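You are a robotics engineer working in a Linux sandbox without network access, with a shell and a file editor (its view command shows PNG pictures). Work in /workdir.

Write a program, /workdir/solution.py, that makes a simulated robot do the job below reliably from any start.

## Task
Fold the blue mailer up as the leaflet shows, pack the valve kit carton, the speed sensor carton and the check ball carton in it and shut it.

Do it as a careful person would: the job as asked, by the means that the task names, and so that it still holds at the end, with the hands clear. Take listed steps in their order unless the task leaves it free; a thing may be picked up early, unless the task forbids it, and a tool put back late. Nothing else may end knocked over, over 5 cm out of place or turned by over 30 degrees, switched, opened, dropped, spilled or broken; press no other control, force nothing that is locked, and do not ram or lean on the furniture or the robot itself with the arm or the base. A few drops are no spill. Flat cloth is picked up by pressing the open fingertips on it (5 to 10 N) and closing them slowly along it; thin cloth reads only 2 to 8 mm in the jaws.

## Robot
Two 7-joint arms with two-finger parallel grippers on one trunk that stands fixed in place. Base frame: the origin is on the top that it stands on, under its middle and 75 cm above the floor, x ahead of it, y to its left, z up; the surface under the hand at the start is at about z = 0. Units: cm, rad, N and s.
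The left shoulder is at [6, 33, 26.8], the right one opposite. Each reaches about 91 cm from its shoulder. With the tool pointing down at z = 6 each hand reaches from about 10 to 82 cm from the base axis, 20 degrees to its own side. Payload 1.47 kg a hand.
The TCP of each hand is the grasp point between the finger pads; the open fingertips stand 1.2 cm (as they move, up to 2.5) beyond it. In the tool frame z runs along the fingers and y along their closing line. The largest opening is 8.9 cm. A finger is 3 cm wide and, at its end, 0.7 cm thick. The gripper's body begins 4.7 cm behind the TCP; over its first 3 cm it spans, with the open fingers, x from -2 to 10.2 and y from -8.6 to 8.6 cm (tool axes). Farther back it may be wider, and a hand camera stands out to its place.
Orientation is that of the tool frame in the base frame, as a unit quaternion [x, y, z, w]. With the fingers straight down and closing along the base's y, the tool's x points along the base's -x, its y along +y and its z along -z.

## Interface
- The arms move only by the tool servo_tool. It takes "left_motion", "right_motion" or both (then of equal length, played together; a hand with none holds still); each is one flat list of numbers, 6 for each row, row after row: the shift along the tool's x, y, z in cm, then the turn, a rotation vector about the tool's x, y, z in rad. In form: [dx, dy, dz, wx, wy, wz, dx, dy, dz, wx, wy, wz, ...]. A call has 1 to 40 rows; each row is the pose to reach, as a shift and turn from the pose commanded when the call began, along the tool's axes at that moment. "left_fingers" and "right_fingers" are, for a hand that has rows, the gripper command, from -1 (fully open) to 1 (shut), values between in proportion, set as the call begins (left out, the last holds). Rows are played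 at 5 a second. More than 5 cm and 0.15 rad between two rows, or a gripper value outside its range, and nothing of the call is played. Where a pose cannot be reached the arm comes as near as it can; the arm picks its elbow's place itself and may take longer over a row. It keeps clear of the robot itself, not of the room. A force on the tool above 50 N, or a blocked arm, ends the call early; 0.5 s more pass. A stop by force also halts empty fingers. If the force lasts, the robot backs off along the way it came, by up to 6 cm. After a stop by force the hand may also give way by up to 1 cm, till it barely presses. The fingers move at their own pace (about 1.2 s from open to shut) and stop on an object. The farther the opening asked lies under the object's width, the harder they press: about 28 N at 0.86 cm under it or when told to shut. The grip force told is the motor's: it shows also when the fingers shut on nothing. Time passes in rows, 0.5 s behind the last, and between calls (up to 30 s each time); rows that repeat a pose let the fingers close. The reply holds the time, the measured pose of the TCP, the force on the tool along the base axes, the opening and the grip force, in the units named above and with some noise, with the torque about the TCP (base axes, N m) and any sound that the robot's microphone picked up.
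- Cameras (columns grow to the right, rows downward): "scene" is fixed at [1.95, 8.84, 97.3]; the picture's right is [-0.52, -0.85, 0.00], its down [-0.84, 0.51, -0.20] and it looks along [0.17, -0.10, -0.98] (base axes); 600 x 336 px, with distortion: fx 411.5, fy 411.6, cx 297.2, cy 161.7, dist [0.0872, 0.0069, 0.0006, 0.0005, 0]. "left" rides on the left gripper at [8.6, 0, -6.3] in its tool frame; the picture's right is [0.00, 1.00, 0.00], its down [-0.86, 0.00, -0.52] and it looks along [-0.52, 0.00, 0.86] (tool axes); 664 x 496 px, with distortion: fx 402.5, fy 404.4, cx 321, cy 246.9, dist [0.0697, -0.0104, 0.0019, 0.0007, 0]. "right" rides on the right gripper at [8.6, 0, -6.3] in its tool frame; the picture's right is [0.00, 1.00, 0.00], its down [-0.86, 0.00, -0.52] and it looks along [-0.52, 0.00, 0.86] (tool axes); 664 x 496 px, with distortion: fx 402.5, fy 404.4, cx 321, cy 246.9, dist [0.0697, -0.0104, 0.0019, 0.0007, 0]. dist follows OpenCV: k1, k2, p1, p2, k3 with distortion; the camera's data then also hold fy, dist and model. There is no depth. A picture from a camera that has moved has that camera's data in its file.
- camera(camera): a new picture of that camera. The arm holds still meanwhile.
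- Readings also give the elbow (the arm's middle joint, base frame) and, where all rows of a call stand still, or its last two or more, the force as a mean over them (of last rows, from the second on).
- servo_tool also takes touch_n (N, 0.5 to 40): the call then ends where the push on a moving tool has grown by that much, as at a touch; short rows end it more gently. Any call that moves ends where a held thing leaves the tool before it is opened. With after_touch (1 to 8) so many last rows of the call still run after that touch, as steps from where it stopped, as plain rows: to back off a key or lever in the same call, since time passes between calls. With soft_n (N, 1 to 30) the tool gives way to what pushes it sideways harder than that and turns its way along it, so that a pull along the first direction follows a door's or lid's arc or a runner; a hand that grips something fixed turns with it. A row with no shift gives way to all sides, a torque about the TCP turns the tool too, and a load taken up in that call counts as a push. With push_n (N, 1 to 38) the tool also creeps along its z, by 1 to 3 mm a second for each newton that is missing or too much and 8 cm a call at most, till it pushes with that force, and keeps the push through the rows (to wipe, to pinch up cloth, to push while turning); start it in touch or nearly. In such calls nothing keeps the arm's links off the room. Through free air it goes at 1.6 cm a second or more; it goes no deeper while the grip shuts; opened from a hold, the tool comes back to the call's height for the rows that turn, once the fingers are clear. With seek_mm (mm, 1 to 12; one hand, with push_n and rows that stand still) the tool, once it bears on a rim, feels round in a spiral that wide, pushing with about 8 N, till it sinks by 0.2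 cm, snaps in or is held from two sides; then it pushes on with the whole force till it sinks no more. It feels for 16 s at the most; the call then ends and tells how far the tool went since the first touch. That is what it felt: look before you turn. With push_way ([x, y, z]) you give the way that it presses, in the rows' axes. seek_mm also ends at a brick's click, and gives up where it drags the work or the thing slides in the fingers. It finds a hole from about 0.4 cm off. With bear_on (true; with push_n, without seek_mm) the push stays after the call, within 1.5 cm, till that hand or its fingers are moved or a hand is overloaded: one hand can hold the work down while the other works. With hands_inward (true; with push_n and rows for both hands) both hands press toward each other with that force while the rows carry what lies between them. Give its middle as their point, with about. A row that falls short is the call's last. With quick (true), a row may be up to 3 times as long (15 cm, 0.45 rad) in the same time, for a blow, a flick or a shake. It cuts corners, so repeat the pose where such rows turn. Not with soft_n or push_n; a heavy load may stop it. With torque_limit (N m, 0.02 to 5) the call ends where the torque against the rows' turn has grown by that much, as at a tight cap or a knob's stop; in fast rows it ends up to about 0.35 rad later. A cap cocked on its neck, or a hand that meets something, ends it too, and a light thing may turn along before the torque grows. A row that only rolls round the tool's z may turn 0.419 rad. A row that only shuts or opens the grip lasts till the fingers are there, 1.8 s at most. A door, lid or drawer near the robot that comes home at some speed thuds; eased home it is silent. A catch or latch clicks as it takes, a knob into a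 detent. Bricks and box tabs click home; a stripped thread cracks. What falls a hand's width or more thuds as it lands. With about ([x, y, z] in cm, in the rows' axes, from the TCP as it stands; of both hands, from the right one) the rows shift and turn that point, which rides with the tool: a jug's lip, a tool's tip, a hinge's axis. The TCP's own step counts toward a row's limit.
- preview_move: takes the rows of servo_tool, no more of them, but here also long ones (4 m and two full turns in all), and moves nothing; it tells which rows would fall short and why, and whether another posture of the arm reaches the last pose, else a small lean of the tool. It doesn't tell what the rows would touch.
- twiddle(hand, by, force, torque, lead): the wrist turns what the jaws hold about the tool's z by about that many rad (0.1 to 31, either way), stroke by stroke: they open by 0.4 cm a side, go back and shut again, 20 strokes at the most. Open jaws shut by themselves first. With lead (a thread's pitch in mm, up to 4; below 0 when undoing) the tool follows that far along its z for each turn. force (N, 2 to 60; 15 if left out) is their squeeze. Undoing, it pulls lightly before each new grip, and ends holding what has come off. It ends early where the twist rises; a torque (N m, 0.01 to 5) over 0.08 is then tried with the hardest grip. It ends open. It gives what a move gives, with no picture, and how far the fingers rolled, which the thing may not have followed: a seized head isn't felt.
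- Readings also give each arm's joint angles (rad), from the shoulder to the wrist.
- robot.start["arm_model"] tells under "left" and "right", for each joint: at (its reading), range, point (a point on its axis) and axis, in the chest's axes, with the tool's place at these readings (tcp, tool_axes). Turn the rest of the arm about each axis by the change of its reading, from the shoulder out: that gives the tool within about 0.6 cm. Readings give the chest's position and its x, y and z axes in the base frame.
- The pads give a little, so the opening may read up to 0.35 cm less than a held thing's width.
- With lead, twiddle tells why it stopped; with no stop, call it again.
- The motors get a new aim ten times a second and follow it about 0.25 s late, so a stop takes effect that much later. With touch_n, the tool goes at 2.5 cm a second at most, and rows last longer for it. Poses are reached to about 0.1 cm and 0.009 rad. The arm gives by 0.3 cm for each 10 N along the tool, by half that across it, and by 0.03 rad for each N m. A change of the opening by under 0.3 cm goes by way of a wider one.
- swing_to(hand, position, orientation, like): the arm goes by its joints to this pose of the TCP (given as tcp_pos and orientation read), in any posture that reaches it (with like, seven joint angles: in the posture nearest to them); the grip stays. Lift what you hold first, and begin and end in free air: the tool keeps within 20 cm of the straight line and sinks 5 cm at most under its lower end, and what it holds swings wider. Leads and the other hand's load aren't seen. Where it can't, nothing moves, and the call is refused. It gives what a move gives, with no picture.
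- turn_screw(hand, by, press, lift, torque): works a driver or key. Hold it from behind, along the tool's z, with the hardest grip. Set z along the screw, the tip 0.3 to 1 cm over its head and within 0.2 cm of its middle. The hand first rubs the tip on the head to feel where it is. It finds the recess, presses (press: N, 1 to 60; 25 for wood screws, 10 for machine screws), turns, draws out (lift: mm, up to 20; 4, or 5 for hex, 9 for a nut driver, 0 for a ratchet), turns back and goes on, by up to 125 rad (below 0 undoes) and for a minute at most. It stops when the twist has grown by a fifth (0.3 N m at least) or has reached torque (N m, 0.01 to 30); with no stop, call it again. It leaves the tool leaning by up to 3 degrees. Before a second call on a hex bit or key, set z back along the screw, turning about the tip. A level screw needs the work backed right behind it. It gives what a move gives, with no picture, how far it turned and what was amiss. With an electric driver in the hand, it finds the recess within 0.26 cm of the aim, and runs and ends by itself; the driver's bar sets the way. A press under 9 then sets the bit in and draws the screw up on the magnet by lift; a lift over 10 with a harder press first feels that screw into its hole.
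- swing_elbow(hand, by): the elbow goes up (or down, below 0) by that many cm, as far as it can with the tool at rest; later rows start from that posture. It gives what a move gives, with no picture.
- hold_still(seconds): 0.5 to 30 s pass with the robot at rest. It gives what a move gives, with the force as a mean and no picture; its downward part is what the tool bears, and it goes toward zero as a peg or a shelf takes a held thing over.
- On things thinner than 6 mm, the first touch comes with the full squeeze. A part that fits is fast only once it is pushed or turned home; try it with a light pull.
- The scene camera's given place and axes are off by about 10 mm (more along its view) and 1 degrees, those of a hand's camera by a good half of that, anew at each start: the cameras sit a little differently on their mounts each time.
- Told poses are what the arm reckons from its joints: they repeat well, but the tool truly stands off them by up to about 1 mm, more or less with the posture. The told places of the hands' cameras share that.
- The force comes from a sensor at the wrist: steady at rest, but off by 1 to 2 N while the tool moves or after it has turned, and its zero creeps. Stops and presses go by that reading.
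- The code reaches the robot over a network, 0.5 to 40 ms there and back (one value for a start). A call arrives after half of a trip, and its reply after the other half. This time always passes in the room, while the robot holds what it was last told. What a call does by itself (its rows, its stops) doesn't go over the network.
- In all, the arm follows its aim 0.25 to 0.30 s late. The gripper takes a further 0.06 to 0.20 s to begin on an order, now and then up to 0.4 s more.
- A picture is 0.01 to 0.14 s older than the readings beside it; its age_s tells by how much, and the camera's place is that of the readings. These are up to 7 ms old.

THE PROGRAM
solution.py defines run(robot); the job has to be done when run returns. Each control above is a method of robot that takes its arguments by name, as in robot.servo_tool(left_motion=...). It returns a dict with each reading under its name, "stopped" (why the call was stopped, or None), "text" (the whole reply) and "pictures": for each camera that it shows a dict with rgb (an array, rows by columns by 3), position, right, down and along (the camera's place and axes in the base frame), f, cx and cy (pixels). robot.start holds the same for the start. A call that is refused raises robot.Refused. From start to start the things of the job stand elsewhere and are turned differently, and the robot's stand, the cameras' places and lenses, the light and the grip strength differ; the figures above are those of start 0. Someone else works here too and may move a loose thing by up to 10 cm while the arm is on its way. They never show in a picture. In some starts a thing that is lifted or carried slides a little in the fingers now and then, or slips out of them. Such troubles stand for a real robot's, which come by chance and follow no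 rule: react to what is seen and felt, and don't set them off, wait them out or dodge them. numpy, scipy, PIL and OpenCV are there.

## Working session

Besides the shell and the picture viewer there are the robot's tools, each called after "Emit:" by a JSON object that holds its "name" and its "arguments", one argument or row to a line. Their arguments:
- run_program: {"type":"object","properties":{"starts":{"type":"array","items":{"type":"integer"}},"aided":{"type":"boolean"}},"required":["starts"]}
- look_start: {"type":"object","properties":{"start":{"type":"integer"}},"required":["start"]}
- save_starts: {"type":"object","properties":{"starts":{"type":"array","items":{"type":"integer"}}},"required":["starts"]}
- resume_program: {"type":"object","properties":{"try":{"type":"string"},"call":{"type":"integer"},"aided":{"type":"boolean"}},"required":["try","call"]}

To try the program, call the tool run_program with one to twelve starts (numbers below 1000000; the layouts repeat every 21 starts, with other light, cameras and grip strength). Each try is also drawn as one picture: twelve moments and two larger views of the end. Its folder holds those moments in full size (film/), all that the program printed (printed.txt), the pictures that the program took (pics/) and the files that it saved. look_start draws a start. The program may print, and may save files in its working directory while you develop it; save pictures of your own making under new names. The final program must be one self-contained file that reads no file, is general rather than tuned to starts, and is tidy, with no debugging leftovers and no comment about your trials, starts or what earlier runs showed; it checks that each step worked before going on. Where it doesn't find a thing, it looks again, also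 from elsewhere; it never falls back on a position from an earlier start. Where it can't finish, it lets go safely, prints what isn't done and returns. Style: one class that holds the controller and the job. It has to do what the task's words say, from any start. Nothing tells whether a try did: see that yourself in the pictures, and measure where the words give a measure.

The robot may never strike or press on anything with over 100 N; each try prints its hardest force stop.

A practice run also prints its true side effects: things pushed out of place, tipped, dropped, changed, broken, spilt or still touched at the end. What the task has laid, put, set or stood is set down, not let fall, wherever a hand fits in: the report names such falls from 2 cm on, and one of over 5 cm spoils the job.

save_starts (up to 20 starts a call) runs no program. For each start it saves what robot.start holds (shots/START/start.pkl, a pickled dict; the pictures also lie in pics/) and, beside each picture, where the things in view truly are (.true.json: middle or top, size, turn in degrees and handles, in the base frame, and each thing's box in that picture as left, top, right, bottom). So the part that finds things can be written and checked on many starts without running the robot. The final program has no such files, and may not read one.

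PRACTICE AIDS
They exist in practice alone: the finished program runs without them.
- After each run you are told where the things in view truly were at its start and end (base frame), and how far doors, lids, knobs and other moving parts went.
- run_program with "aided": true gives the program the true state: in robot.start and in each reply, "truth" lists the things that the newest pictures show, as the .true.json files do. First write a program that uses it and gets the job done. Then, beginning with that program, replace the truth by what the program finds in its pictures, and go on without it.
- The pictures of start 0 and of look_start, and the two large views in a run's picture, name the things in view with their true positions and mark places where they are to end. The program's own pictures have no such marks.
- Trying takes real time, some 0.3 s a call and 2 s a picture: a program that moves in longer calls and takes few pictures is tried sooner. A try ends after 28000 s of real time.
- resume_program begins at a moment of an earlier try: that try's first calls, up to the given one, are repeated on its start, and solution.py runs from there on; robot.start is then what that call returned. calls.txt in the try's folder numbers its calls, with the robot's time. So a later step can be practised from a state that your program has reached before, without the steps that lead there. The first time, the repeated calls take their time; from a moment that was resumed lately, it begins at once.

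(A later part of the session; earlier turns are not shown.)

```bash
            if all(abs(off) < (1.2, 2.5, 5)):
                self.clear_table()
                return
        raise Trouble('the blank could not be brought to its working place')

    def take_flap(self):
        """Lift the flap by its edge with the left hand's outer pad, in two goes, and pinch it upright."""
        axes, length = tool(90, 2.5, 0), 5.6
        for _ in range(4):
            for hand, point in (('right', (15.5, -9, 14)), ('left', (21, 12, 14))):
                self.travel(hand, self.at(point, SIDEWAYS[hand]))
            self.look('left', creases={'flap': (0, 60)})
            raised = self.state['flap'] > 6
            self.hold_down('right', (15.5, -6), SIDEWAYS['right'], 8, 26)
            self.go('left', *(self.at((28.4, 3.5, z), axes, WIDE, 1) for z in (8, .9)), gap=WIDE)
            self.by('left', 0, 0, -2, step=.3, touch_n=2)
            if raised:
                self.by('left', -.8, 0, 0)
            else:
                self.push('left', 9, (-1, 0, 0), 6)
            (start, turned), frame = self.aim['left'], self.frame()[1]

            def pad(u, z):
                return start + frame @ vec(u, 0, z), turned

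            def edge(angle, rest, press):
                (c, s), (c0, s0) = polar(angle), polar(rest)
                return pad((length - press) * c - length * c0, max(0, (length - press) * min(s, .84) - length * s0))

            if not raised:
                for angles in ((2, 4, 7, 10, 13), (16, 20, 24, 28, 32, 36)):
                    self.go('left', *(edge(angle, 0, np.interp(angle, (0, 4, 36), (0, .22, .5))) for angle in angles))
                self.go('left', pad(-.2, 3.3), pad(1, 3.3), pad(1, 1.5), pad(1, .4), step=3)
            self.go('left', pad(.4, .05), *(edge(angle, 7, .4) for angle in (7, 9, 12, 16, 20, 25, *range(30, 90, 6), 88)))
            self.trace('left', [(17.86, 3.5, 3), (17.86, 3.5, 2.5)], SIDEWAYS['left'], WIDE)
            self.trace('left', [(22.2 - gap / 2, 3.5, 1.3) for gap in (8, 6.5, 5, 3.5, 2, .5, 0)], SIDEWAYS['left'], gap=0)
            held = self.pinch('left')
            self.lift('right', 6)
            if held:
                self.state['flap'] = 89.
                return
            self.grip('left', WIDE)
            self.lift('left', 9)
            self.state['flap'] = 20.
        raise Trouble('the flap could not be lifted')

    def swing_lid(self, angles, base_angles=None):
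        """Swing the flap in the left hand about the back wall's crease; with base_angles the base rises too."""
        v = self.local(self.aim['left'][0])[1] if not self.state['back'] else self.flap_grip
        self.flap_grip, poses = v, []
        for angle, base in zip(angles, base_angles or itertools.repeat(0)):
            axes = tool(90, np.interp(angle + base, (70, 115), (0, 15)), 180)
            u, z = 10.8 * vec(*polar(base)) + 16.85 * vec(*polar(angle + base))
            poses.append(self.at(vec(u - 5.4, v, z + HALF_CARD) - 1.15 * axes[:, 2], axes))
        self.go('left', *poses)
        self.state.update(back=angle - 1, lid=2., flap=88 - angle)

    def break_creases(self):
        """With the flap in hand, bend the back wall's crease, and the front wall's by lifting the base off it."""
        right = SIDEWAYS['right']
        self.slide('left', 16, 4)
        self.look('right', (8, -12, 15), right)
        self.hold_down('right', (3, -20.3), tool(-90, 12, 0), 0, 15)
        self.swing_lid([*range(5, 96, 5), *range(90, 44, -7)])
        self.lift('right', 6)
        self.slide('left', 25, 0)
        self.look('right', (-3, -16, 15), right)
        self.hold_down('right', (-8.4, -6), right, 0, 15)
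        for bases in ([*range(5, 61, 5), *range(55, 29, -5)], range(25, -1, -5)):
            self.swing_lid([48 - base / 3 for base in bases], bases)
            if bases[-1]:
                self.lift('right', 8)
        self.state['front'] = 26.
        self.look('right', (-3, -16, 15), right, {'front': (0, 40)})
        if self.state['front'] < 14:
            raise Trouble('the front wall stays flat')
        self.slide('left', 24.6, 1)
        self.look('right')
        self.hold_down('right', (0, -20.3), right, 8, 26)
        self.swing_lid([*range(55, 134, 6), *range(126, 59, -6)])
        self.grip('left', 4, 3)
        self.lift('left', 7)
        self.state.update(back=56., flap=5., lid=1.)

    # ---------------------------------------------------------------- the tray

    def fold_front_wall(self):
        """Plough the front wall up and far over, so that it springs back to upright."""
        def wall(angle):
            (c, s), radius = polar(angle), np.interp(angle, (60, 100), (6.4, 5.8))
            height = min(radius * s - HALF_CARD * c, 6.4 * s - np.interp(angle, (80, 110), (1.2, 0)))
            return -6.9 - radius * c - HALF_CARD * s, -5, HALF_CARD + height

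        axes = tool(0)
        self.trace('left', [(4, 10, 26), (-2, 15, 19)], SIDEWAYS['left'], step=3, gap=0)
        self.look('left', creases={'front': (10, 50), 'back': (40, 70)})
        for _ in range(3):
            self.go('left', self.at((-10, 3, 21), tool(45)), self.at((-12, -5, 16), axes), step=3)
            self.trace('left', [(-13.7, -5, 8), (-13.7, -5, 1.5)], axes, step=3)
            self.trace('left', map(wall, range(25, 138, 7)), axes)
            self.trace('left', map(wall, np.arange(138, 175, 1.2)), axes, touch_n=33)
            self.by('left', -.6, 0, 1.6)
            self.trace('left', [*map(wall, range(130, 79, -10)), (-9, -5, 12)], axes)
            self.state.update({'front': 89., 'left front ear': -32., 'right front ear': -32.})
            self.go('left', self.at((-7, 4, 19), tool(45)), step=3)
            self.look('left', (-2, 15, 19), SIDEWAYS['left'], {'front': (30, 100), 'left front ear': (-50, 0)})
            if self.state['front'] > 74:
                return
        raise Trouble('the front wall does not stay up')

    def fold_back_wall(self):
        """Push lid and back wall far over, so that the wall springs back to upright."""
        def wall(angle, radius, lean):
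            c, s = polar(angle)
            return self.at((6.1 + radius * c + HALF_CARD * s, -5, HALF_CARD + radius * s - HALF_CARD * c), tool(90, lean, 0))

        for _ in range(3):
            self.trace('left', [(3, 10, 25), (20.3, -5, 25), (20.3, -5, 16.5)], tool(90, 5, 0), step=3)
            self.go('left', *itertools.starmap(wall, (
                (54, 20.5, 10), (68, 19, 15), (85, 18, 15), (100, 17, 15), (115, 16, 10),
                (130, 15, 5), (130, 10, 5), (130, 5.8, 5), (137, 5.8, 0))))
            self.go('left', *(wall(angle, 5.8, 0) for angle in np.arange(138, 175, 1.2)), touch_n=33)
            self.by('left', .6, 0, 1.6)
            self.go('left', *itertools.starmap(wall, ((132, 5.8, 5), (130, 15, 10), (115, 16, 15), (100, 17, 15), (80, 18, 15))),
                    self.at((10, 1, 26), tool(90, 10, 0)), self.at((2, 14, 26), SIDEWAYS['left']))
            self.state.update({'back': 83., 'front': 85., 'left back ear': -13., 'right back ear': -13.})
            self.look('left', (-1, 17, 19), SIDEWAYS['left'], {'back': (50, 100), 'left back ear': (-40, 0)})
            if self.state['back'] > 72:
                self.lift('right', 11)
                return
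        raise Trouble('the back wall does not stay up')

    def take_front_wall(self, hand):
        """Pinch the front wall near the hand's own end, to hold and move the mailer by."""
        s = SIDE[hand]
        for _ in range(3):
            self.look(hand, (-3, 13 * s, 15), SIDEWAYS[hand])
            self.trace(hand, [(-5.7, 6.3 * s, 11), (-5.7, 6.3 * s, 7.5)], SIDEWAYS[hand], gap=4.5, step=3)
            if not self.trace(hand, [(-5.45, 6.3 * s, 2.5)], SIDEWAYS[hand], step=.5, touch_n=6) and self.pinch(hand):
                self.state['front'] = 90.
                return
            self.let_go(hand)
        raise Trouble('the front wall could not be gripped')

    def let_go(self, hand, outwards=0.):
        self.grip(hand, 3, 3)
        self.aim[hand] = self.pose(hand)
        self.by(hand, -outwards, 0, 9)

    def fold_ear(self, hand, end, far):
        """Sweep an ear inwards with the shut fingers, to the angle far. end is 1 at the back, -1 at the front."""
        s = SIDE[hand]
        axes, height = (tool(90 * s, 34, 108 * s), 2.6) if end > 0 else (SIDEWAYS[hand], 3.2)

        def corner(u, v, z, axes=axes):
            return self.at(vec(u * end, v * s, z) + 1.5 * axes[:, 0], axes)

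        def ear(angle):
            (c, n), radius = polar(angle), np.interp(angle, (0, 60, 110), (3.2, 3.6, 4.2))
            return corner(5.4 - radius * n + HALF_CARD * c + .7 * np.clip(2 * c, -1, 1), 9 + radius * c + HALF_CARD * n, height)

        if end > 0:
            way_in = [corner(8, 19, 10, SIDEWAYS[hand]), corner(10.5, 16, 5, tool(90 * s, 17, 85 * s)),
                      corner(10.5, 14, 3, tool(90 * s, 34, 95 * s))]
            way_out = [corner(1.5, 15, 5, tool(90 * s, 30, 85 * s)), corner(0, 18, 7, tool(90 * s, 15, 70 * s))]
        else:
            way_in, way_out = [corner(10.5, 11.6, 9)], [corner(1.5, 17, 9)]
        self.go(hand, *way_in, corner(10.5, 11.6, height), gap=0, step=3)
        self.go(hand, *map(ear, (*range(0, far, 10), far)), step=1)
        self.go(hand, ear(110), ear(90), corner(1.5, 13, 3.5), *way_out)

    def fold_ears(self, hand):
        """Fold the two ears on the hand's side while the other hand holds the front wall."""
        s, holder = SIDE[hand], OTHER[hand]
        self.trace(hand, [(-2, 20 * s, 15)], SIDEWAYS[hand], step=3, gap=0)
        self.take_front_wall(holder)
        self.slide(holder, 25, -5 * s)
        self.look(hand, (-1, 17 * s, 14), SIDEWAYS[hand])
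        for end, name, far in ((1, hand + ' back ear', 156), (-1, hand + ' front ear', 152)):
            for more in (0, 4, 8):
                self.fold_ear(hand, end, far + more)
                self.state[name] = 76.
                self.look(hand, (-1, 15 * s, 14), SIDEWAYS[hand], {name: (20, 100)})
                if self.state[name] > 68:
                    break
            else:
                raise Trouble(f'the {name} does not stay folded')

    def raise_side(self, hand):
        """Roll the mailer, which the other hand grips, over the hand's side wall, so that this stands off the table."""
        s, holder = SIDE[hand], OTHER[hand]
        self.trace(hand, [(0, 19 * s, 18)], self.frame()[1].T @ self.aim[hand][1], step=3)
        self.travel(hand, (vec(26, 47 * s, 34), SIDEWAYS[hand]))
        self.slide(holder, 29, -5 * s)
        self.pivot(holder, (0, 9.3 * s, 0), (-s, 0, 0), [*range(4, 65, 4), *range(60, -1, -4)])
        self.state[hand + ' outer'] = 23.

    def side_pose(self, hand, out, z, gap):
        """The pose with the pad of the finger nearer to the middle at this distance out from it."""
        return self.at((0, SIDE[hand] * (out + gap / 2), z), FORWARD, gap)

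    def look_at_side(self, hand, creases):
        self.travel(hand, self.at((-1, 19 * SIDE[hand], 17), FORWARD))
        self.look(hand, creases={hand + ' outer': (0, 45), **creases})
        if self.state[hand + ' outer'] < 9:
            raise Trouble(f'the {hand} side wall stays flat')

    def plough_side(self, hand):
        """Raise the whole side panel to upright with the back of the inner finger."""
        def panel(angle):
            c, s = polar(angle)
            height = 13 * s - np.interp(angle, (30, 70), (1.5, 1.2))
            return self.side_pose(hand, 10 + 13 * c + HALF_CARD * s, max(.6, height), 5.8)

        rest = self.state[hand + ' outer']
        out, z = 13 * vec(*polar(rest)) + (10, -1.3)
        z = max(z, .6)
        self.go(hand, self.side_pose(hand, out + 1.5, z + 6, 5.8), self.side_pose(hand, out + 1.5, z, 5.8), gap=5.8)
        self.go(hand, self.side_pose(hand, out + .2, z, 5.8), *map(panel, np.arange(rest + 3, 90, 5)), panel(90), step=1)
        self.state.update({hand + ' outer': 88., hand + ' strip': 6., hand + ' inner': 6.})

    def tuck_side(self, hand):
        """Fold the inner wall over the ears and down, squeeze it home and press its tabs into their slots."""
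        def at(out, z, gap=5.8):
            return self.side_pose(hand, out, z, gap)

        def over(angle):
            (c, s), (c2, s2) = polar(angle), polar(angle / 2)
            return at(10 - .68 * s2 - 4.6 * s + HALF_CARD * c, 6.5 + .68 * c2 + 4.6 * c + HALF_CARD * s)

        self.go(hand, *map(over, range(10, 91, 10)))
        self.go(hand, at(4.6, 6), at(4.4, 5.3), at(4.3, 4.5), step=.5)
        self.go(hand, at(5.05, 4.5, 4.3), gap=4.3)
        self.grip(hand, 4.3, 2)
        self.go(hand, at(5.2, 2.6, 4.3), at(6, 1.5, 4.3), at(6.85, 1.2, 4.3), step=.5)
        self.heard = ''
        self.go(hand, at(8.5, 1.2, 1), gap=0)
        self.pinch(hand)
        self.grip(hand, 3)
        self.go(hand, at(7.5, 8, 3))
        self.grip(hand, 0, 3)
        self.go(hand, at(8.9, 7.2, 0))
        self.by(hand, 0, 0, -1.5, step=.2, touch_n=10)
        self.by(hand, 0, 0, 2)
        self.state.update({hand + ' outer': 90., hand + ' strip': 82., hand + ' inner': 98.,
                           hand + ' front ear': 90., hand + ' back ear': 90.})
        if 'click' not in self.heard:
            raise Trouble(f'the tabs of the {hand} side wall did not click home')

    def fold_first_side(self):
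        """The right side. Its inner wall only fits between front and back wall if both stand just short of upright."""
        self.raise_side('right')
        self.grip('left', 2.5, 3)
        self.pinch('left')
        self.look_at_side('right', {'back': (60, 92)})
        front = np.clip(self.state['back'] + 2, 70, 88)
        self.pivot('left', (-5.4, 0, HALF_CARD), (0, -1, 0), np.linspace(0, 90 - front, 6)[1:])
        self.let_go('left', 1.5)
        self.state['front'] = front
        self.trace('left', [(-1, 16, 17)], SIDEWAYS['left'], step=3)
        self.travel('left', self.at((0, 16, 17), FORWARD))
        self.look('left', (-2, 9, 14), FORWARD, {'front': (60, 92), 'back': (60, 92)})
        lean = 86 - (self.state['front'] + self.state['back']) / 2
        self.trace('left', [(.4, 9, 9), (.4, 9, 1.9)], FORWARD, gap=5)
        if not self.pinch('left', high=.8):
            raise Trouble('the left ears could not be gripped')
        self.look('right')
        self.plough_side('right')
        # Pressed down, the two ears in the left hand pull their walls upright.
        self.by('left', 0, 0, -np.clip(.25 + lean / 10.6, 0, 1.6), step=.15)
        self.state.update(front=87., back=85.)
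        self.tuck_side('right')

    def fold_second_side(self):
        """The left side, with the right hand holding the finished wall."""
        self.go('right', self.side_pose('right', 7, 9, 4), gap=4)
        self.go('right', self.side_pose('right', 7, 3, 4))
        if not self.pinch('right', .7, 1.25):
            raise Trouble('the right side wall could not be gripped')
        self.let_go('left')
        self.state.update({'left front ear': 78., 'left back ear': 74.})
        self.raise_side('left')
        self.look_at_side('left', {})
        self.plough_side('left')
        self.tuck_side('left')
        self.go('left', self.at((0, 12, 13), FORWARD), self.at((1, 24, 18), tool(180)), step=3)
        self.slide('right', 25, 0)
        self.let_go('right')
        self.look('right', (-2, -2, 14), PACKING)
        self.go('right', self.at((-2, -14, 14), PACKING), self.at((1.5, -22, 17), tool(180)), step=3)

    # ---------------------------------------------------------------- the lid

    def on_lid(self, u):
        """Where the lid's middle line is now, as u and z, at this u of the flat blank."""
        return self.local(self.place(self.state, [list(PANELS).index('lid')], vec(u, 0, 0)[None])[0])[::2]

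    def fold_wing(self, hand):
        """Fold a wing over from the side and squeeze it flat on the lid. The hand keeps hold."""
        s, lid = SIDE[hand], self.on_lid(17.3)[0]
        axes = tool(90 * s, 60, 90 * s)

        def at(u, v, gap=5.):
            return self.at((u + gap / 2, s * (v + .75), 12), axes, gap)

        def wing(angle):
            c, n = polar(angle)
            return at(lid - 4 * n + HALF_CARD * c + .35 + .35 * np.clip(4 * c, -1, 1), 8.2 + 4 * c + HALF_CARD * n)

        self.go(hand, self.at((6, 22 * s, 16), SIDEWAYS[hand]), at(lid + 1.6, 16), at(lid + 1.6, 12.2), gap=5)
        self.go(hand, *map(wing, range(0, 131, 10)), at(lid - 2.65, 4.8))
        self.play({hand: [at(lid - .45, 4.8, .6)] * 6}, {hand: 0})
        self.state[hand + ' wing'] = 172.
        if not .5 < self.gap(hand) < 1.1:
            raise Trouble(f'the {hand} wing was not squeezed on the lid')

    def leave_wing(self, hand):
        s = SIDE[hand]
        self.grip(hand, 5)
        self.go(hand, self.moved(hand, (-.5, 3 * s, 0)), self.moved(hand, (-1.5, 11 * s, 0)),
                self.at((0, 21 * s, 17), SIDEWAYS[hand]))
        self.state[hand + ' wing'] = 91.

    def fold_wings_and_flap(self):
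        self.travel_both({hand: self.at((0, 20 * s, 18), SIDEWAYS[hand]) for hand, s in SIDE.items()})
        for hand in SIDE:
            self.take_front_wall(OTHER[hand])
            self.look(hand, (1, 19 * SIDE[hand], 19), SIDEWAYS[hand])
            self.fold_wing(hand)
            self.let_go(OTHER[hand])
            if hand == 'left':
                self.trace('right', [(-3, -17, 14)], SIDEWAYS['right'], step=3)
                self.leave_wing(hand)
        crease = self.on_lid(17.3)[0] - .15

        def flap(angle):
            c, s = polar(angle)
            return crease + 2.65 - 3.8 * s + HALF_CARD * c + .35 * np.clip(4 * c, -1, 1), 0, 16.9 + 3.8 * c + HALF_CARD * s

        self.trace('left', [(-4, 8, 25), (10.5, 0, 25), (10.5, 0, 20.8)], SIDEWAYS['left'], 4.6, gap=4.6, step=3)
        self.trace('left', map(flap, np.linspace(0, 105, 13)), SIDEWAYS['left'], 4.6)
        self.leave_wing('right')
        self.state.update(flap=100., lid=8.)
        self.look('right', (0, -22, 19), SIDEWAYS['right'], {'lid': (0, 20)})
        self.trace('right', [(3, -28, 20)], SIDEWAYS['right'], step=3)

    def shut_lid(self):
        """Bring the lid down with one finger on it and one on the flap, which so stays bent to go inside the front wall."""
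        def lid(angle, lean, gap, flap=None, behind=5.1):
            if flap:
                c, s = polar(angle - lean)
                behind = gap * s + (gap * c - .3) * np.tan(np.radians(flap - 90)) - HALF_CARD
            (c, s), radius = polar(angle), 10.46 - behind
            crease = np.interp(angle, (0, 20), (5.9, 5.35))
            return self.at((crease - radius * s + HALF_CARD * c, 0, 6.45 + radius * c + HALF_CARD * s), tool(90, lean, 180), gap, 1)

        self.go('left', *(lid(angle, 0, 4.6, 106) for angle in range(5, 36, 5)), step=1)
        self.go('left', *(lid(angle, max(0, angle - 45), 5.7, 110) for angle in (35, 35, 40, 45, 50, 54, 57, 60, 63)), gap=5.7)
        self.go('left', *(lid(angle, lean, 5.7) for angle, lean in ((67, 13), (72, 7), (80, 0), (86, -8))), step=.5)
        self.by('left', 0, 0, -1.5, step=.2, touch_n=8)
        self.by('left', 0, 0, 8, step=1)
        self.state.update(lid=90., flap=89., back=90.)
        self.look('left', (-3, 9, 18), SIDEWAYS['left'], {'lid': (50, 92)})
        if self.state['lid'] + self.state['back'] < 174:
            raise Trouble('the lid does not stay shut')

    # ---------------------------------------------------------------- the job

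    def steps(self):
        return [
            ('find the things', self.survey),
            ('lay the blank out', self.lay_out_blank),
            ('lift the flap', self.take_flap),
            ('break the creases', self.break_creases),
            ('fold the front wall', self.fold_front_wall),
            ('fold the back wall', self.fold_back_wall),
            ('fold the left ears', lambda: (self.fold_ears('left'), self.let_go('right'))),
            ('fold the right ears', lambda: self.fold_ears('right')),
            ('fold the right side wall', self.fold_first_side),
            ('fold the left side wall', self.fold_second_side),
            ('pack the valve kit carton', lambda: self.pack('valve kit', 5.15)),
            ('pack the speed sensor carton', lambda: self.pack('speed sensor', -5.05)),
            ('pack the check ball carton', lambda: self.pack('check ball', .1)),
            ('fold the wings and the flap', self.fold_wings_and_flap),
            ('shut the lid', self.shut_lid)]

    def withdraw(self):
        """Let go of everything and take the hands clear."""
        for hand in SIDE:
            try:
                self.aim[hand] = self.pose(hand)
                self.grip(hand, max(3., min(self.gap(hand) + 1, WIDE)))
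                self.lift(hand, max(0, 28 - self.aim[hand][0][2]))
            except (Trouble, self.robot.Refused) as trouble:
                print(f'The {hand} hand could not be taken clear: {trouble}')

    def run(self):
        steps = self.steps()
        for k, (name, step) in enumerate(steps):
            try:
                step()
            except (Trouble, self.robot.Refused) as trouble:
                print(f'Stopped: {trouble}. Not done: {", ".join(name for name, _ in steps[k:])}.')
                break
        self.withdraw()


def run(robot):
    MailerJob(robot).run()
EOF
cat >> dev/wrap.py <<'EOF'
_PIV = {'flap': (22.16, 0), 'lid': (11.7, 0), 'back': (5.4, 0), 'front': (-5.4, 0)}
for _h, _s in SIDE.items():
    _PIV.update({_h + ' outer': (0, 9.3 * _s), _h + ' inner': (0, 16.32 * _s), _h + ' strip': (0, 15.64 * _s), _h + ' wing': (16.78, 8.2 * _s), _h + ' back ear': (8.62, 9 * _s), _h + ' front ear': (-8.62, 9 * _s)})
def _ab(n): return n.replace('left ', 'L').replace('right ', 'R').replace('front ear', 'fe').replace('back ear', 'be')
class Dev(MailerJob):
    scene = False
    def __init__(s, robot):
        spy = Spy(robot); spy.job = s; MailerJob.__init__(s, spy); s.fresh = set()
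    def picture(s, hand):
        v = MailerJob.picture(s, hand); s.fresh |= set(s.robot.fresh); return v
    def report(s, tag, views, ok):
        T = s.robot.T; st = s.state; e = []; a = []
        if s.scene and T: s.robot.r.camera  # noqa
        for n in list(PANELS)[1:]:
            t = T.get(n) if n in s.fresh else None
            if t and n in ('front', 'back') or t and n.endswith('outer') or t and not st['back']:
                e.append(s.local(s.place(st, [list(PANELS).index(n)], vec(*_PIV[n], 0)[None])[0]) - s.local(vec(*t['pivot'])))
            if st[n] or (t and abs(t['now']) > 3): a.append('%s %.0f%s%s' % (_ab(n), st[n], '/%.0f' % t['now'] if t else '', '' if s.seen.get(n, 0) > 3 else '?'))
        log('*', s.robot.n, tag, 'OK' if ok else 'FAILED', s.agreement(views, st), vec(st['x'], st['y'], st['yaw']), 'err', np.mean(e, 0)[:2] if e else '', ', '.join(a)); s.fresh = set()
    def locate(s, views, creases):
        ok = MailerJob.locate(s, views, creases); s.report('locate', views, ok); return ok
    def calibrate(s, views):
        ok = MailerJob.calibrate(s, views); s.report('calibrate %s' % vec(*(s.state[n] for h in SIDE for n in MOUNT[h])), views, ok); return ok
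    def note_cartons(s, views):
        r = MailerJob.note_cartons(s, views); T = s.robot.T
        log('*', s.robot.n, 'cartons', *['%s %s %.0f m%.2f%s %s' % (n[:5], c['place'], c['yaw'], c['misfit'], ' SIDE' * int(c['size'][2] > 2), 'e%.1f z%.1f' % (np.linalg.norm(c['place'] - T[n]['centre'][:2]), T[n]['centre'][2]) if n in T else '') for n, c in s.cartons.items() if n in r]); return r
    def steps(s):
        def wrapped(k, name, f):
            def g():
                log('=====', k, name, 'call', s.robot.n, 't', s.last['t'], _time.strftime('%T'))
                pickle.dump({k: getattr(s, k) for k in ('state', 'cartons', 'packed', 'seen', 'aim')} | {'n': s.robot.n + s.n0}, open('step%02d.pkl' % k, 'wb'))
                try: f()
                except BaseException as e: log('!!!!!', repr(e), _tb.format_exc() if not isinstance(e, Trouble) else ''); raise
            return name, g
        return [wrapped(k, *x) for k, x in enumerate(MailerJob.steps(s))][s.first:s.stop]
    first, stop, n0 = 0, None, 0
import pickle
EOF
cat > dev/full.py <<'EOF'
def run(robot):
    j = Dev(robot); j.run(); log('end', j.last['t'], _time.strftime('%T'))
EOF
dev/b dev dev/full.py; python3 - <<'EOF'
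import sys; sys.path.insert(0,'/workdir/dev')
from off import *
# dry planning check of the grasps on all layouts
for i in range(21):
    T={}
    for c in ('scene','left','right'): T.update({short(t['name']):t for t in json.load(open(f'shots/{i}/pics/000_{c}.true.json'))['things']})
    j=job(); m=T['blue mailer']; j.state.update(x=m['centre'][0],y=m['centre'][1],yaw=m['yaw']+90)
    j.cartons={n:dict(place=np.array(T[n]['centre'][:2]),yaw=T[n]['yaw'],size=np.array(P.CARTONS[n])) for n in P.CARTONS if n in T}
    o=[]
    def park(n):
        g=j.any_grasp(n,j.cartons[n]); b,th=j.parking_place(n,*g[1:]); o.append('%s c%.1f cam%.0f l%d w%.1f->%s,%d'%(n[0],g[0],P.wrap(g[2]),g[3],g[4],th['place'],b)); j.cartons[n]=th
    for n in j.in_the_way(): park(n)
    j.state.update(x=25,y=0,yaw=0,back=85,front=87,**{h+' '+k:90 for h in P.SIDE for k in('outer','strip','inner')}); o.append('|')
    for n in j.cartons:
        if j.packing_grasp(n,j.cartons[n])[0]>4: park(n)
        o.append('%s:%.1f'%(n[0],j.packing_grasp(n,j.cartons[n])[0])); j.packed.append(n)
    print(i,*o)
EOF
```

```text
0 s c0.0 cam63 l0 w3.8->[ 34.5 -33.5],90 v c1.2 cam-110 l24 w3.6->[34.5 33.5],90 c c0.4 cam-12 l8 w3.4->[ 27. -38.],300 | v:0.0 s:0.0 c:0.0
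1 c c0.8 cam31 l16 w3.4->[ 34.5 -33.5],60 s c3.0 cam7 l30 w6.6->[ 27. -38.],30 | v:0.0 s:0.0 c:0.0
2 s c0.0 cam-177 l0 w3.8->[ 34.5 -33.5],90 c c1.5 cam20 l30 w3.4->[ 27. -38.],300 | v:0.0 s:0.0 c:0.0
3 v c1.7 cam109 l0 w3.6->[34.5 33.5],90 | v:0.0 s:3.9 c c1.5 cam12 l30 w3.4->[ 34.5 -33.5],90 c:0.0
4 c c0.0 cam61 l0 w3.4->[ 34.5 -33.5],30 s c0.8 cam-73 l-12 w3.8->[ 27.  -36.5],120 | v:0.0 s:0.0 c:0.0
5 s c0.0 cam-97 l0 w3.8->[ 34.5 -33.5],90 c c0.7 cam-161 l-12 w3.4->[ 27. -38.],120 | v:0.0 s:0.0 c:0.0
6 c c0.0 cam159 l0 w3.4->[ 34.5 -33.5],30 s c0.4 cam88 l8 w3.8->[ 27.  -36.5],300 | v:0.0 s:0.0 c:0.0
7 s c0.0 cam170 l0 w3.8->[ 34.5 -33.5],90 c c1.9 cam154 l8 w4.8->[ 27. -38.],30 | s:0.0 c:0.0
8 v c0.0 cam21 l0 w3.6->[34.5 33.5],90 | v:0.0 s c0.8 cam-76 l16 w3.8->[ 36.  -33.5],90 s:0.7 c:0.0
9 v c0.4 cam-55 l8 w3.6->[34.5 33.5],90 | v:0.0 s:0.0 c:0.0
10 v c0.0 cam-112 l0 w3.6->[34.5 33.5],90 | v:0.0 s:0.0 c:2.4
11 s c0.0 cam10 l0 w3.8->[ 34.5 -33.5],90 v c0.0 cam0 l0 w3.6->[34.5 33.5],90 c c1.2 cam109 l-24 w3.4->[ 27. -38.],120 | v:0.0 s:0.0 c:0.0
12 v c0.0 cam36 l0 w3.6->[34.5 33.5],90 | v:0.0 s c1.2 cam0 l24 w3.8->[ 34.5 -33.5],90 s:0.0 c:2.3
13 s c0.0 cam-45 l0 w3.8->[ 34.5 -33.5],90 c c0.4 cam-18 l8 w3.4->[ 27. -38.],300 | v:0.7 s:0.0 c:0.0
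14 s c0.0 cam-10 l0 w3.8->[ 34.5 -33.5],90 c c2.3 cam167 l16 w4.8->[ 27. -38.],30 | s:0.0 c:0.0
15 s c0.0 cam-86 l0 w3.8->[ 34.5 -33.5],90 c c2.2 cam38 l8 w3.4->[ 27. -38.],300 | v c1.2 cam101 l24 w3.6->[34.5 33.5],90 v:0.0 s:0.0 c:0.0
16 s c1.2 cam114 l-24 w3.8->[ 34.5 -33.5],90 | v:0.0 s:0.0 c:1.8
17 s c0.0 cam-39 l0 w3.8->[ 34.5 -33.5],90 c c3.5 cam86 l16 w4.8->[ 27. -38.],30 | v c1.2 cam75 l24 w3.6->[34.5 33.5],90 v:0.0 s:0.0 c:0.0
18 s c0.0 cam97 l0 w3.8->[ 34.5 -33.5],90 c c0.8 cam51 l8 w3.4->[ 27. -38.],300 | v:0.0 s:0.0 c:0.0
19 s c0.0 cam-81 l0 w3.8->[ 34.5 -33.5],90 c c0.0 cam106 l0 w3.4->[ 27. -38.],120 | v:0.0 s:0.0 c:0.0
20 s c0.0 cam91 l0 w3.8->[ 34.5 -33.5],90 c c0.0 cam122 l0 w3.4->[ 27. -38.],120 | v:0.0 s:0.0 c:0.0
```

```bash
cd /workdir && wc -l src/*.py dev/wrap.py dev/full.py && cat src/a_head.py src/b_move.py
```

```text
  141 src/a_head.py
  150 src/b_move.py
  293 src/c_see.py
  181 src/d_cartons.py
  475 src/e_fold.py
   81 dev/wrap.py
    2 dev/full.py
 1323 total
"""Fold the blue mailer, pack the three cartons in it and shut it.

Lengths are in cm and angles in degrees. The mailer's frame lies on the table under the
middle of its base, with u towards the lid, v to the left and z up.
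"""
import itertools
import re

import cv2
import numpy as np
from scipy.optimize import least_squares
from scipy.spatial import cKDTree
from scipy.spatial.transform import Rotation

SIDE = {'left': 1, 'right': -1}
OTHER = {'left': 'right', 'right': 'left'}
SHOULDER = {'left': (6., 33.), 'right': (6., -33.)}
WIDE = 8.89                                     # largest opening of the fingers
HALF_CARD = .15
LEAFLET = 39.5                                  # the leaflet stands beyond this x and leans back
WORK_WIDTH = 29.5                               # the mailer is worked on within this y to either side
CARRY_HEIGHT = 2.5                              # a carried carton just clears the others
CARTONS = {'valve kit': (7.2, 3.6, 1.7), 'speed sensor': (6.6, 3.8, 1.8), 'check ball': (4.8, 3.4, 1.6)}


def vec(*values):
    return np.array(values, float)


def turn(x, y, z):
    """Rotation matrix of a rotation vector in degrees."""
    return cv2.Rodrigues(np.radians(vec(x, y, z)))[0]


def polar(angle):
    return np.cos(np.radians(angle)), np.sin(np.radians(angle))


def bearing(x, y):
    return np.degrees(np.arctan2(y, x))


def wrap(angle):
    return (angle + 180) % 360 - 180


def tool(camera, lean=0., towards=0.):
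    """Fingers down with the camera on the given bearing; the gripper's body leans towards another."""
    c, s = polar(towards)
    return turn(-s * lean, c * lean, 0) @ turn(0, 0, camera) @ np.diag([1., -1., -1.])


def fingertip(gap):
    """The point between the fingertips in the tool frame: they swing forward as they shut."""
    return vec(0, 0, np.sqrt(5.5 ** 2 - (3.5465 - (WIDE - gap) / 2) ** 2) - 3.004)


def blank_panels():
    """Panels of the flat blank, parents first: parent, point on the crease, way outwards, outline."""
    def whole(half):
        return half + [(u, -v) for u, v in reversed(half)]

    ear = [(5.68, 9), (5.68, 14), (9.9, 14), (11.35, 11.55), (11.5, 9)]
    wing = [(11.85, 8.2), (12.15, 9.3), (12.9, 10.75), (14, 11.9), (15, 12.7), (16.35, 13.6), (19.55, 13.6), (21.5, 8.2)]
    panels = {
        'base': (None, (0, 0), (0, 0), whole([(-5.4, 9.3), (5.4, 9.3)])),
        'front': ('base', (-5.4, 0), (-1, 0), whole([(-5.4, 9.15), (-11.8, 9.15), (-11.8, 1.2), (-11.1, .6)])),
        'back': ('base', (5.4, 0), (1, 0), whole([(5.4, 9.15), (11.7, 9.15)])),
        'lid': ('back', (11.7, 0), (1, 0), whole([(11.7, 8.2), (22.16, 8.2)])),
        'flap': ('lid', (22.16, 0), (1, 0), whole([(22.16, 7.8), (25.8, 7.8), (26.8, 7.5), (27.5, 6.8), (27.83, 5.7)]))}
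    for side, s in SIDE.items():
        for name, parent, outline in (
                ('front ear', 'front', [(-u, v) for u, v in ear]),
                ('back ear', 'back', ear),
                ('wing', 'lid', wing),
                ('outer', 'base', [(-5.6, 9.3), (-5.6, 15.64), (5.6, 15.64), (5.6, 9.3)]),
                ('strip', side + ' outer', [(-5.2, 15.64), (-5.17, 16.32), (5.17, 16.32), (5.2, 15.64)]),
                ('inner', side + ' strip', [(-5.17, 16.32), (-4.88, 22.38), (4.88, 22.38), (5.17, 16.32)])):
            panels[f'{side} {name}'] = (parent, (0, s * outline[0][1]), (0, s), [(u, s * v) for u, v in outline])
    return panels


def blank_map(panels):
    """The flat blank at 1 mm a pixel, indexed by u and v: each pixel holds its panel's number, or -1."""
    labels = np.full((600, 600), -1, np.int32)
    for k, (_, _, _, outline) in enumerate(panels.values()):
        cv2.fillPoly(labels, [np.round(np.array(outline)[:, ::-1] * 10 + 300).astype(np.int32)], k)
    return labels


def blank_rim(panels):
    """Points along the cut edges and creases: panel, place, way outwards and whether it is a crease."""
    def on_crease(name, point):
        parent, crease, out, outline = panels[name]
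        along = np.array(outline) @ (out[1], -out[0])
        return (parent is not None and abs((point - crease) @ out) < .2
                and along.min() < point @ (out[1], -out[0]) < along.max())

    rim = []
    for k, (name, (_, _, _, outline)) in enumerate(panels.items()):
        corners = np.array(outline, float)
        sense = np.sign(cv2.contourArea(corners.astype(np.float32), oriented=True))
        children = [child for child in panels if panels[child][0] == name]
        for a, b in zip(corners, np.roll(corners, -1, 0)):
            length = np.linalg.norm(b - a)
            out = sense * vec(b[1] - a[1], a[0] - b[0], 0) / length
            count = max(1, round(length / .55))
            for point in a + np.outer(np.arange(count) + .5, b - a) / count:
                if not any(on_crease(child, point) for child in children):
                    rim.append((k, vec(*point, 0), out, on_crease(name, point)))
    return [np.array(column) for column in zip(*rim)]


PANELS = blank_panels()
PANEL_MAP = blank_map(PANELS)
RIM_PANEL, RIM_POINT, RIM_OUT, RIM_CREASE = blank_rim(PANELS)
SIDEWAYS = {hand: tool(90 * s) for hand, s in SIDE.items()}     # fingers close along u, camera outwards
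FORWARD = tool(180, 6, 180)                                     # fingers close along v, camera off the lid
PACKING = tool(180, 8, 180)
SURVEY = ((35, 24, 32, 0), (26, 17, 28, 90), (30, 36, 28, -70), (24, 14, 16, 20), (28, 16, 18, -150))
MOUNT = {hand: [f'{hand} camera {k}' for k in range(6)] for hand in SIDE}


class Trouble(Exception):
    """A step did not work."""


class MailerJob:
    """The two arms' controller, their cameras and the steps of the job."""

    def __init__(self, robot):
        self.robot = robot
        self.last = robot.start
        self.aim = {hand: self.pose(hand) for hand in SIDE}
        self.heard = ''
        # The mailer's place, the angle of each crease, and how each hand camera sits off its told place.
        self.state = dict.fromkeys(['x', 'y', 'yaw', *list(PANELS)[1:], *MOUNT['left'], *MOUNT['right']], 0.)
        self.seen = {}
        self.cartons = {}
        self.packed = []

    # ---------------------------------------------------------------- moving

    def pose(self, hand):
        return vec(*self.last[hand + '_tcp_pos']), Rotation.from_quat(self.last[hand + '_orientation']).as_matrix()

    def gap(self, hand):
        return self.last[hand + '_finger_gap']

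    def frame(self):
        return vec(self.state['x'], self.state['y'], 0), turn(0, 0, self.state['yaw'])

    def at(self, point, axes, gap=0., finger=0):
        """The pose for a point and tool axes in the mailer's frame. The point is that between the
        fingertips, or with finger = 1 or -1 the tip of the pad on that side of the tool's y."""
        origin, frame = self.frame()
        return origin + frame @ (vec(*point) - axes @ (fingertip(gap) + (0, finger * gap / 2, 0))), frame @ axes

    def local(self, point):
        origin, frame = self.frame()
        return (point - origin) @ frame

    def moved(self, hand, shift):
        """The commanded pose, shifted along the mailer's axes."""
        return self.aim[hand][0] + self.frame()[1] @ vec(*shift), self.aim[hand][1]

    def path(self, hand, poses, step):
        """Rows from the commanded pose through the given ones."""
        rows = [self.aim[hand]]
        for end, end_axes in poses:
            start, axes = rows[-1]
            twist = Rotation.from_matrix(axes.T @ end_axes).as_rotvec(degrees=True)
            count = max(1, int(np.ceil(max(np.linalg.norm(end - start) / step, np.linalg.norm(twist) / 7))))
            rows += [(start + (end - start) * k / count, axes @ turn(*twist * k / count)) for k in range(1, count + 1)]
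        return rows[1:]

    def motion(self, hand, rows):
        start, axes = self.aim[hand]
        return [float(value) for point, row_axes in rows
                for value in (*axes.T @ (point - start), *Rotation.from_matrix(axes.T @ row_axes).as_rotvec())]

    def play(self, paths, gaps=None, holding=False, **options):
        """Play rows for one hand or both. Returns whether a touch, or the loss of what is held, ended them."""
        count = max(map(len, paths.values()))
        paths = {hand: rows + rows[-1:] * (count - len(rows)) for hand, rows in paths.items()}
        fingers = {hand + '_fingers': float(1 - 2 * gap / WIDE) for hand, gap in (gaps or {}).items()}
        motions = {hand + '_motion': self.motion(hand, rows[:40]) for hand, rows in paths.items()}
        self.last = self.robot.servo_tool(**motions, **fingers, **options)
        self.heard += ' '.join(re.findall(r'heard: .*', self.last['text']))
        stop = self.last['stopped']
        for hand, rows in paths.items():
            self.aim[hand] = self.pose(hand) if stop or 'push_n' in options else rows[:40][-1]
        done = min(count, 40)
        if stop and 'left the tool' in stop:
            if holding:
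                return True
            done = int(re.search(r'row (\d+)', stop).group(1)) - 1
        elif stop and 'touch_n' in options:
            return True
        elif stop:
            raise Trouble(stop)
        if done == count:
            return False
        rest = {hand: self.path(hand, rows[done:], 4.5) for hand, rows in paths.items()}
        return self.play(rest, holding=holding, **options)

    def go(self, hand, *poses, step=2., gap=None, **options):
        return self.play({hand: self.path(hand, poses, step)}, None if gap is None else {hand: gap}, **options)

    def by(self, hand, *shift, **options):
        return self.go(hand, self.moved(hand, shift), **options)

    def grip(self, hand, gap, rows=4):
        """Set the fingers and tell the opening that they come to."""
        self.play({hand: [self.aim[hand]] * rows}, {hand: gap})
        return self.gap(hand)

    def push(self, hand, force, way, rows, **options):
        way = self.aim[hand][1].T @ self.frame()[1] @ vec(*way)
        self.play({hand: [self.aim[hand]] * rows}, push_n=force, push_way=[float(w) for w in way], **options)

    def lift(self, hand, height, **options):
        self.aim[hand] = self.pose(hand)
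        self.by(hand, 0, 0, height, **options)

    def arc(self, hand, start, end):
        """Poses that lead round the hand's own shoulder, so that its camera never turns past that side."""
        def unfold(pose):
            point, axes = pose
            offset = point[:2] - SHOULDER[hand]
            heading = bearing(*offset)
            x, y, z = turn(0, 0, -heading) @ -axes[:, 2]
            lean, towards = bearing(z, np.hypot(x, y)), bearing(x, y)
            camera = bearing(*(tool(0, lean, towards).T @ turn(0, 0, -heading) @ axes)[0, :2])
            return vec(np.linalg.norm(offset), heading, point[2], camera, *lean * vec(*polar(towards)))

        def fold(reach, heading, z, camera, x, y):
            point = vec(*(SHOULDER[hand] + reach * vec(*polar(heading))), z)
            return point, turn(0, 0, heading) @ tool(camera, np.hypot(x, y), bearing(x, y))

        a, b = unfold(start), unfold(end)
        count = int(1 + max(np.linalg.norm(end[0] - start[0]) / 2.8, (abs(b[1] - a[1]) + abs(b[3] - a[3])) / 6.5))
        return [fold(*(a + (b - a) * k / count)) for k in range(1, count + 1)]

    def travel(self, hand, pose, **options):
        return self.go(hand, *self.arc(hand, self.aim[hand], pose), step=3.5, **options)

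    def travel_both(self, poses, gap=None):
        paths = {hand: self.path(hand, self.arc(hand, self.aim[hand], pose), 3.5) for hand, pose in poses.items()}
        self.play(paths, None if gap is None else dict.fromkeys(poses, gap))

    def settle_posture(self, hand):
        """Bring the arm, from wherever it starts, into the elbow-up posture in which it works."""
        point, axes = self.aim[hand]
        if point[0] > 32:
            height = max(point[2], 30)
            self.go(hand, (vec(*point[:2], height), axes), (vec(32, SIDE[hand] * max(16, SIDE[hand] * point[1]), height), axes),
                    step=3, gap=0)
        self.last = self.robot.swing_to(
            hand=hand, position=[32., 24. * SIDE[hand], 32.], like=[.3, -.75, 0., 2.5, 0., 1.4, .3],
            orientation=[float(q) for q in Rotation.from_matrix(tool(0)).as_quat()])
        self.aim[hand] = self.pose(hand)

    def trace(self, hand, points, axes, opening=0., **options):
        """Take the fingertips through points in the mailer's frame."""
        return self.go(hand, *(self.at(point, axes, opening) for point in points), **options)

    def hold_down(self, hand, point, axes, gap, force):
        """Press the card on the table with the fingertips, till the hand is next moved."""
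        self.trace(hand, [(*point, 6), (*point, 1.8)], axes, gap, gap=gap)
        if not self.by(hand, 0, 0, -2, step=.4, touch_n=3):
            raise Trouble('there is nothing to hold down')
        self.push(hand, force, (0, 0, -1), 8, bear_on=True)

    def pinch(self, hand, low=.12, high=.6):
        """Shut the fingers and tell whether they have card of the expected thickness."""
        return low < self.grip(hand, 0, 6) < high

    def slide(self, hand, x, y):
        """Slide the mailer that the hand grips to a place, square to the robot."""
        point, axes = self.aim[hand]
        self.go(hand, (vec(x, y, 0) + self.local(point), self.frame()[1].T @ axes), step=1.2)
        self.state.update(x=x, y=y, yaw=0.)

    def pivot(self, hand, point, axis, angles):
        """Turn the hand about a line in the mailer's frame, through angles counted from its pose."""
        origin, frame = self.frame()
        centre, (start, axes) = origin + frame @ vec(*point), self.aim[hand]
        turns = [turn(*frame @ vec(*axis) * angle) for angle in angles]
        self.go(hand, *((centre + each @ (start - centre), each @ axes) for each in turns), step=3)
```

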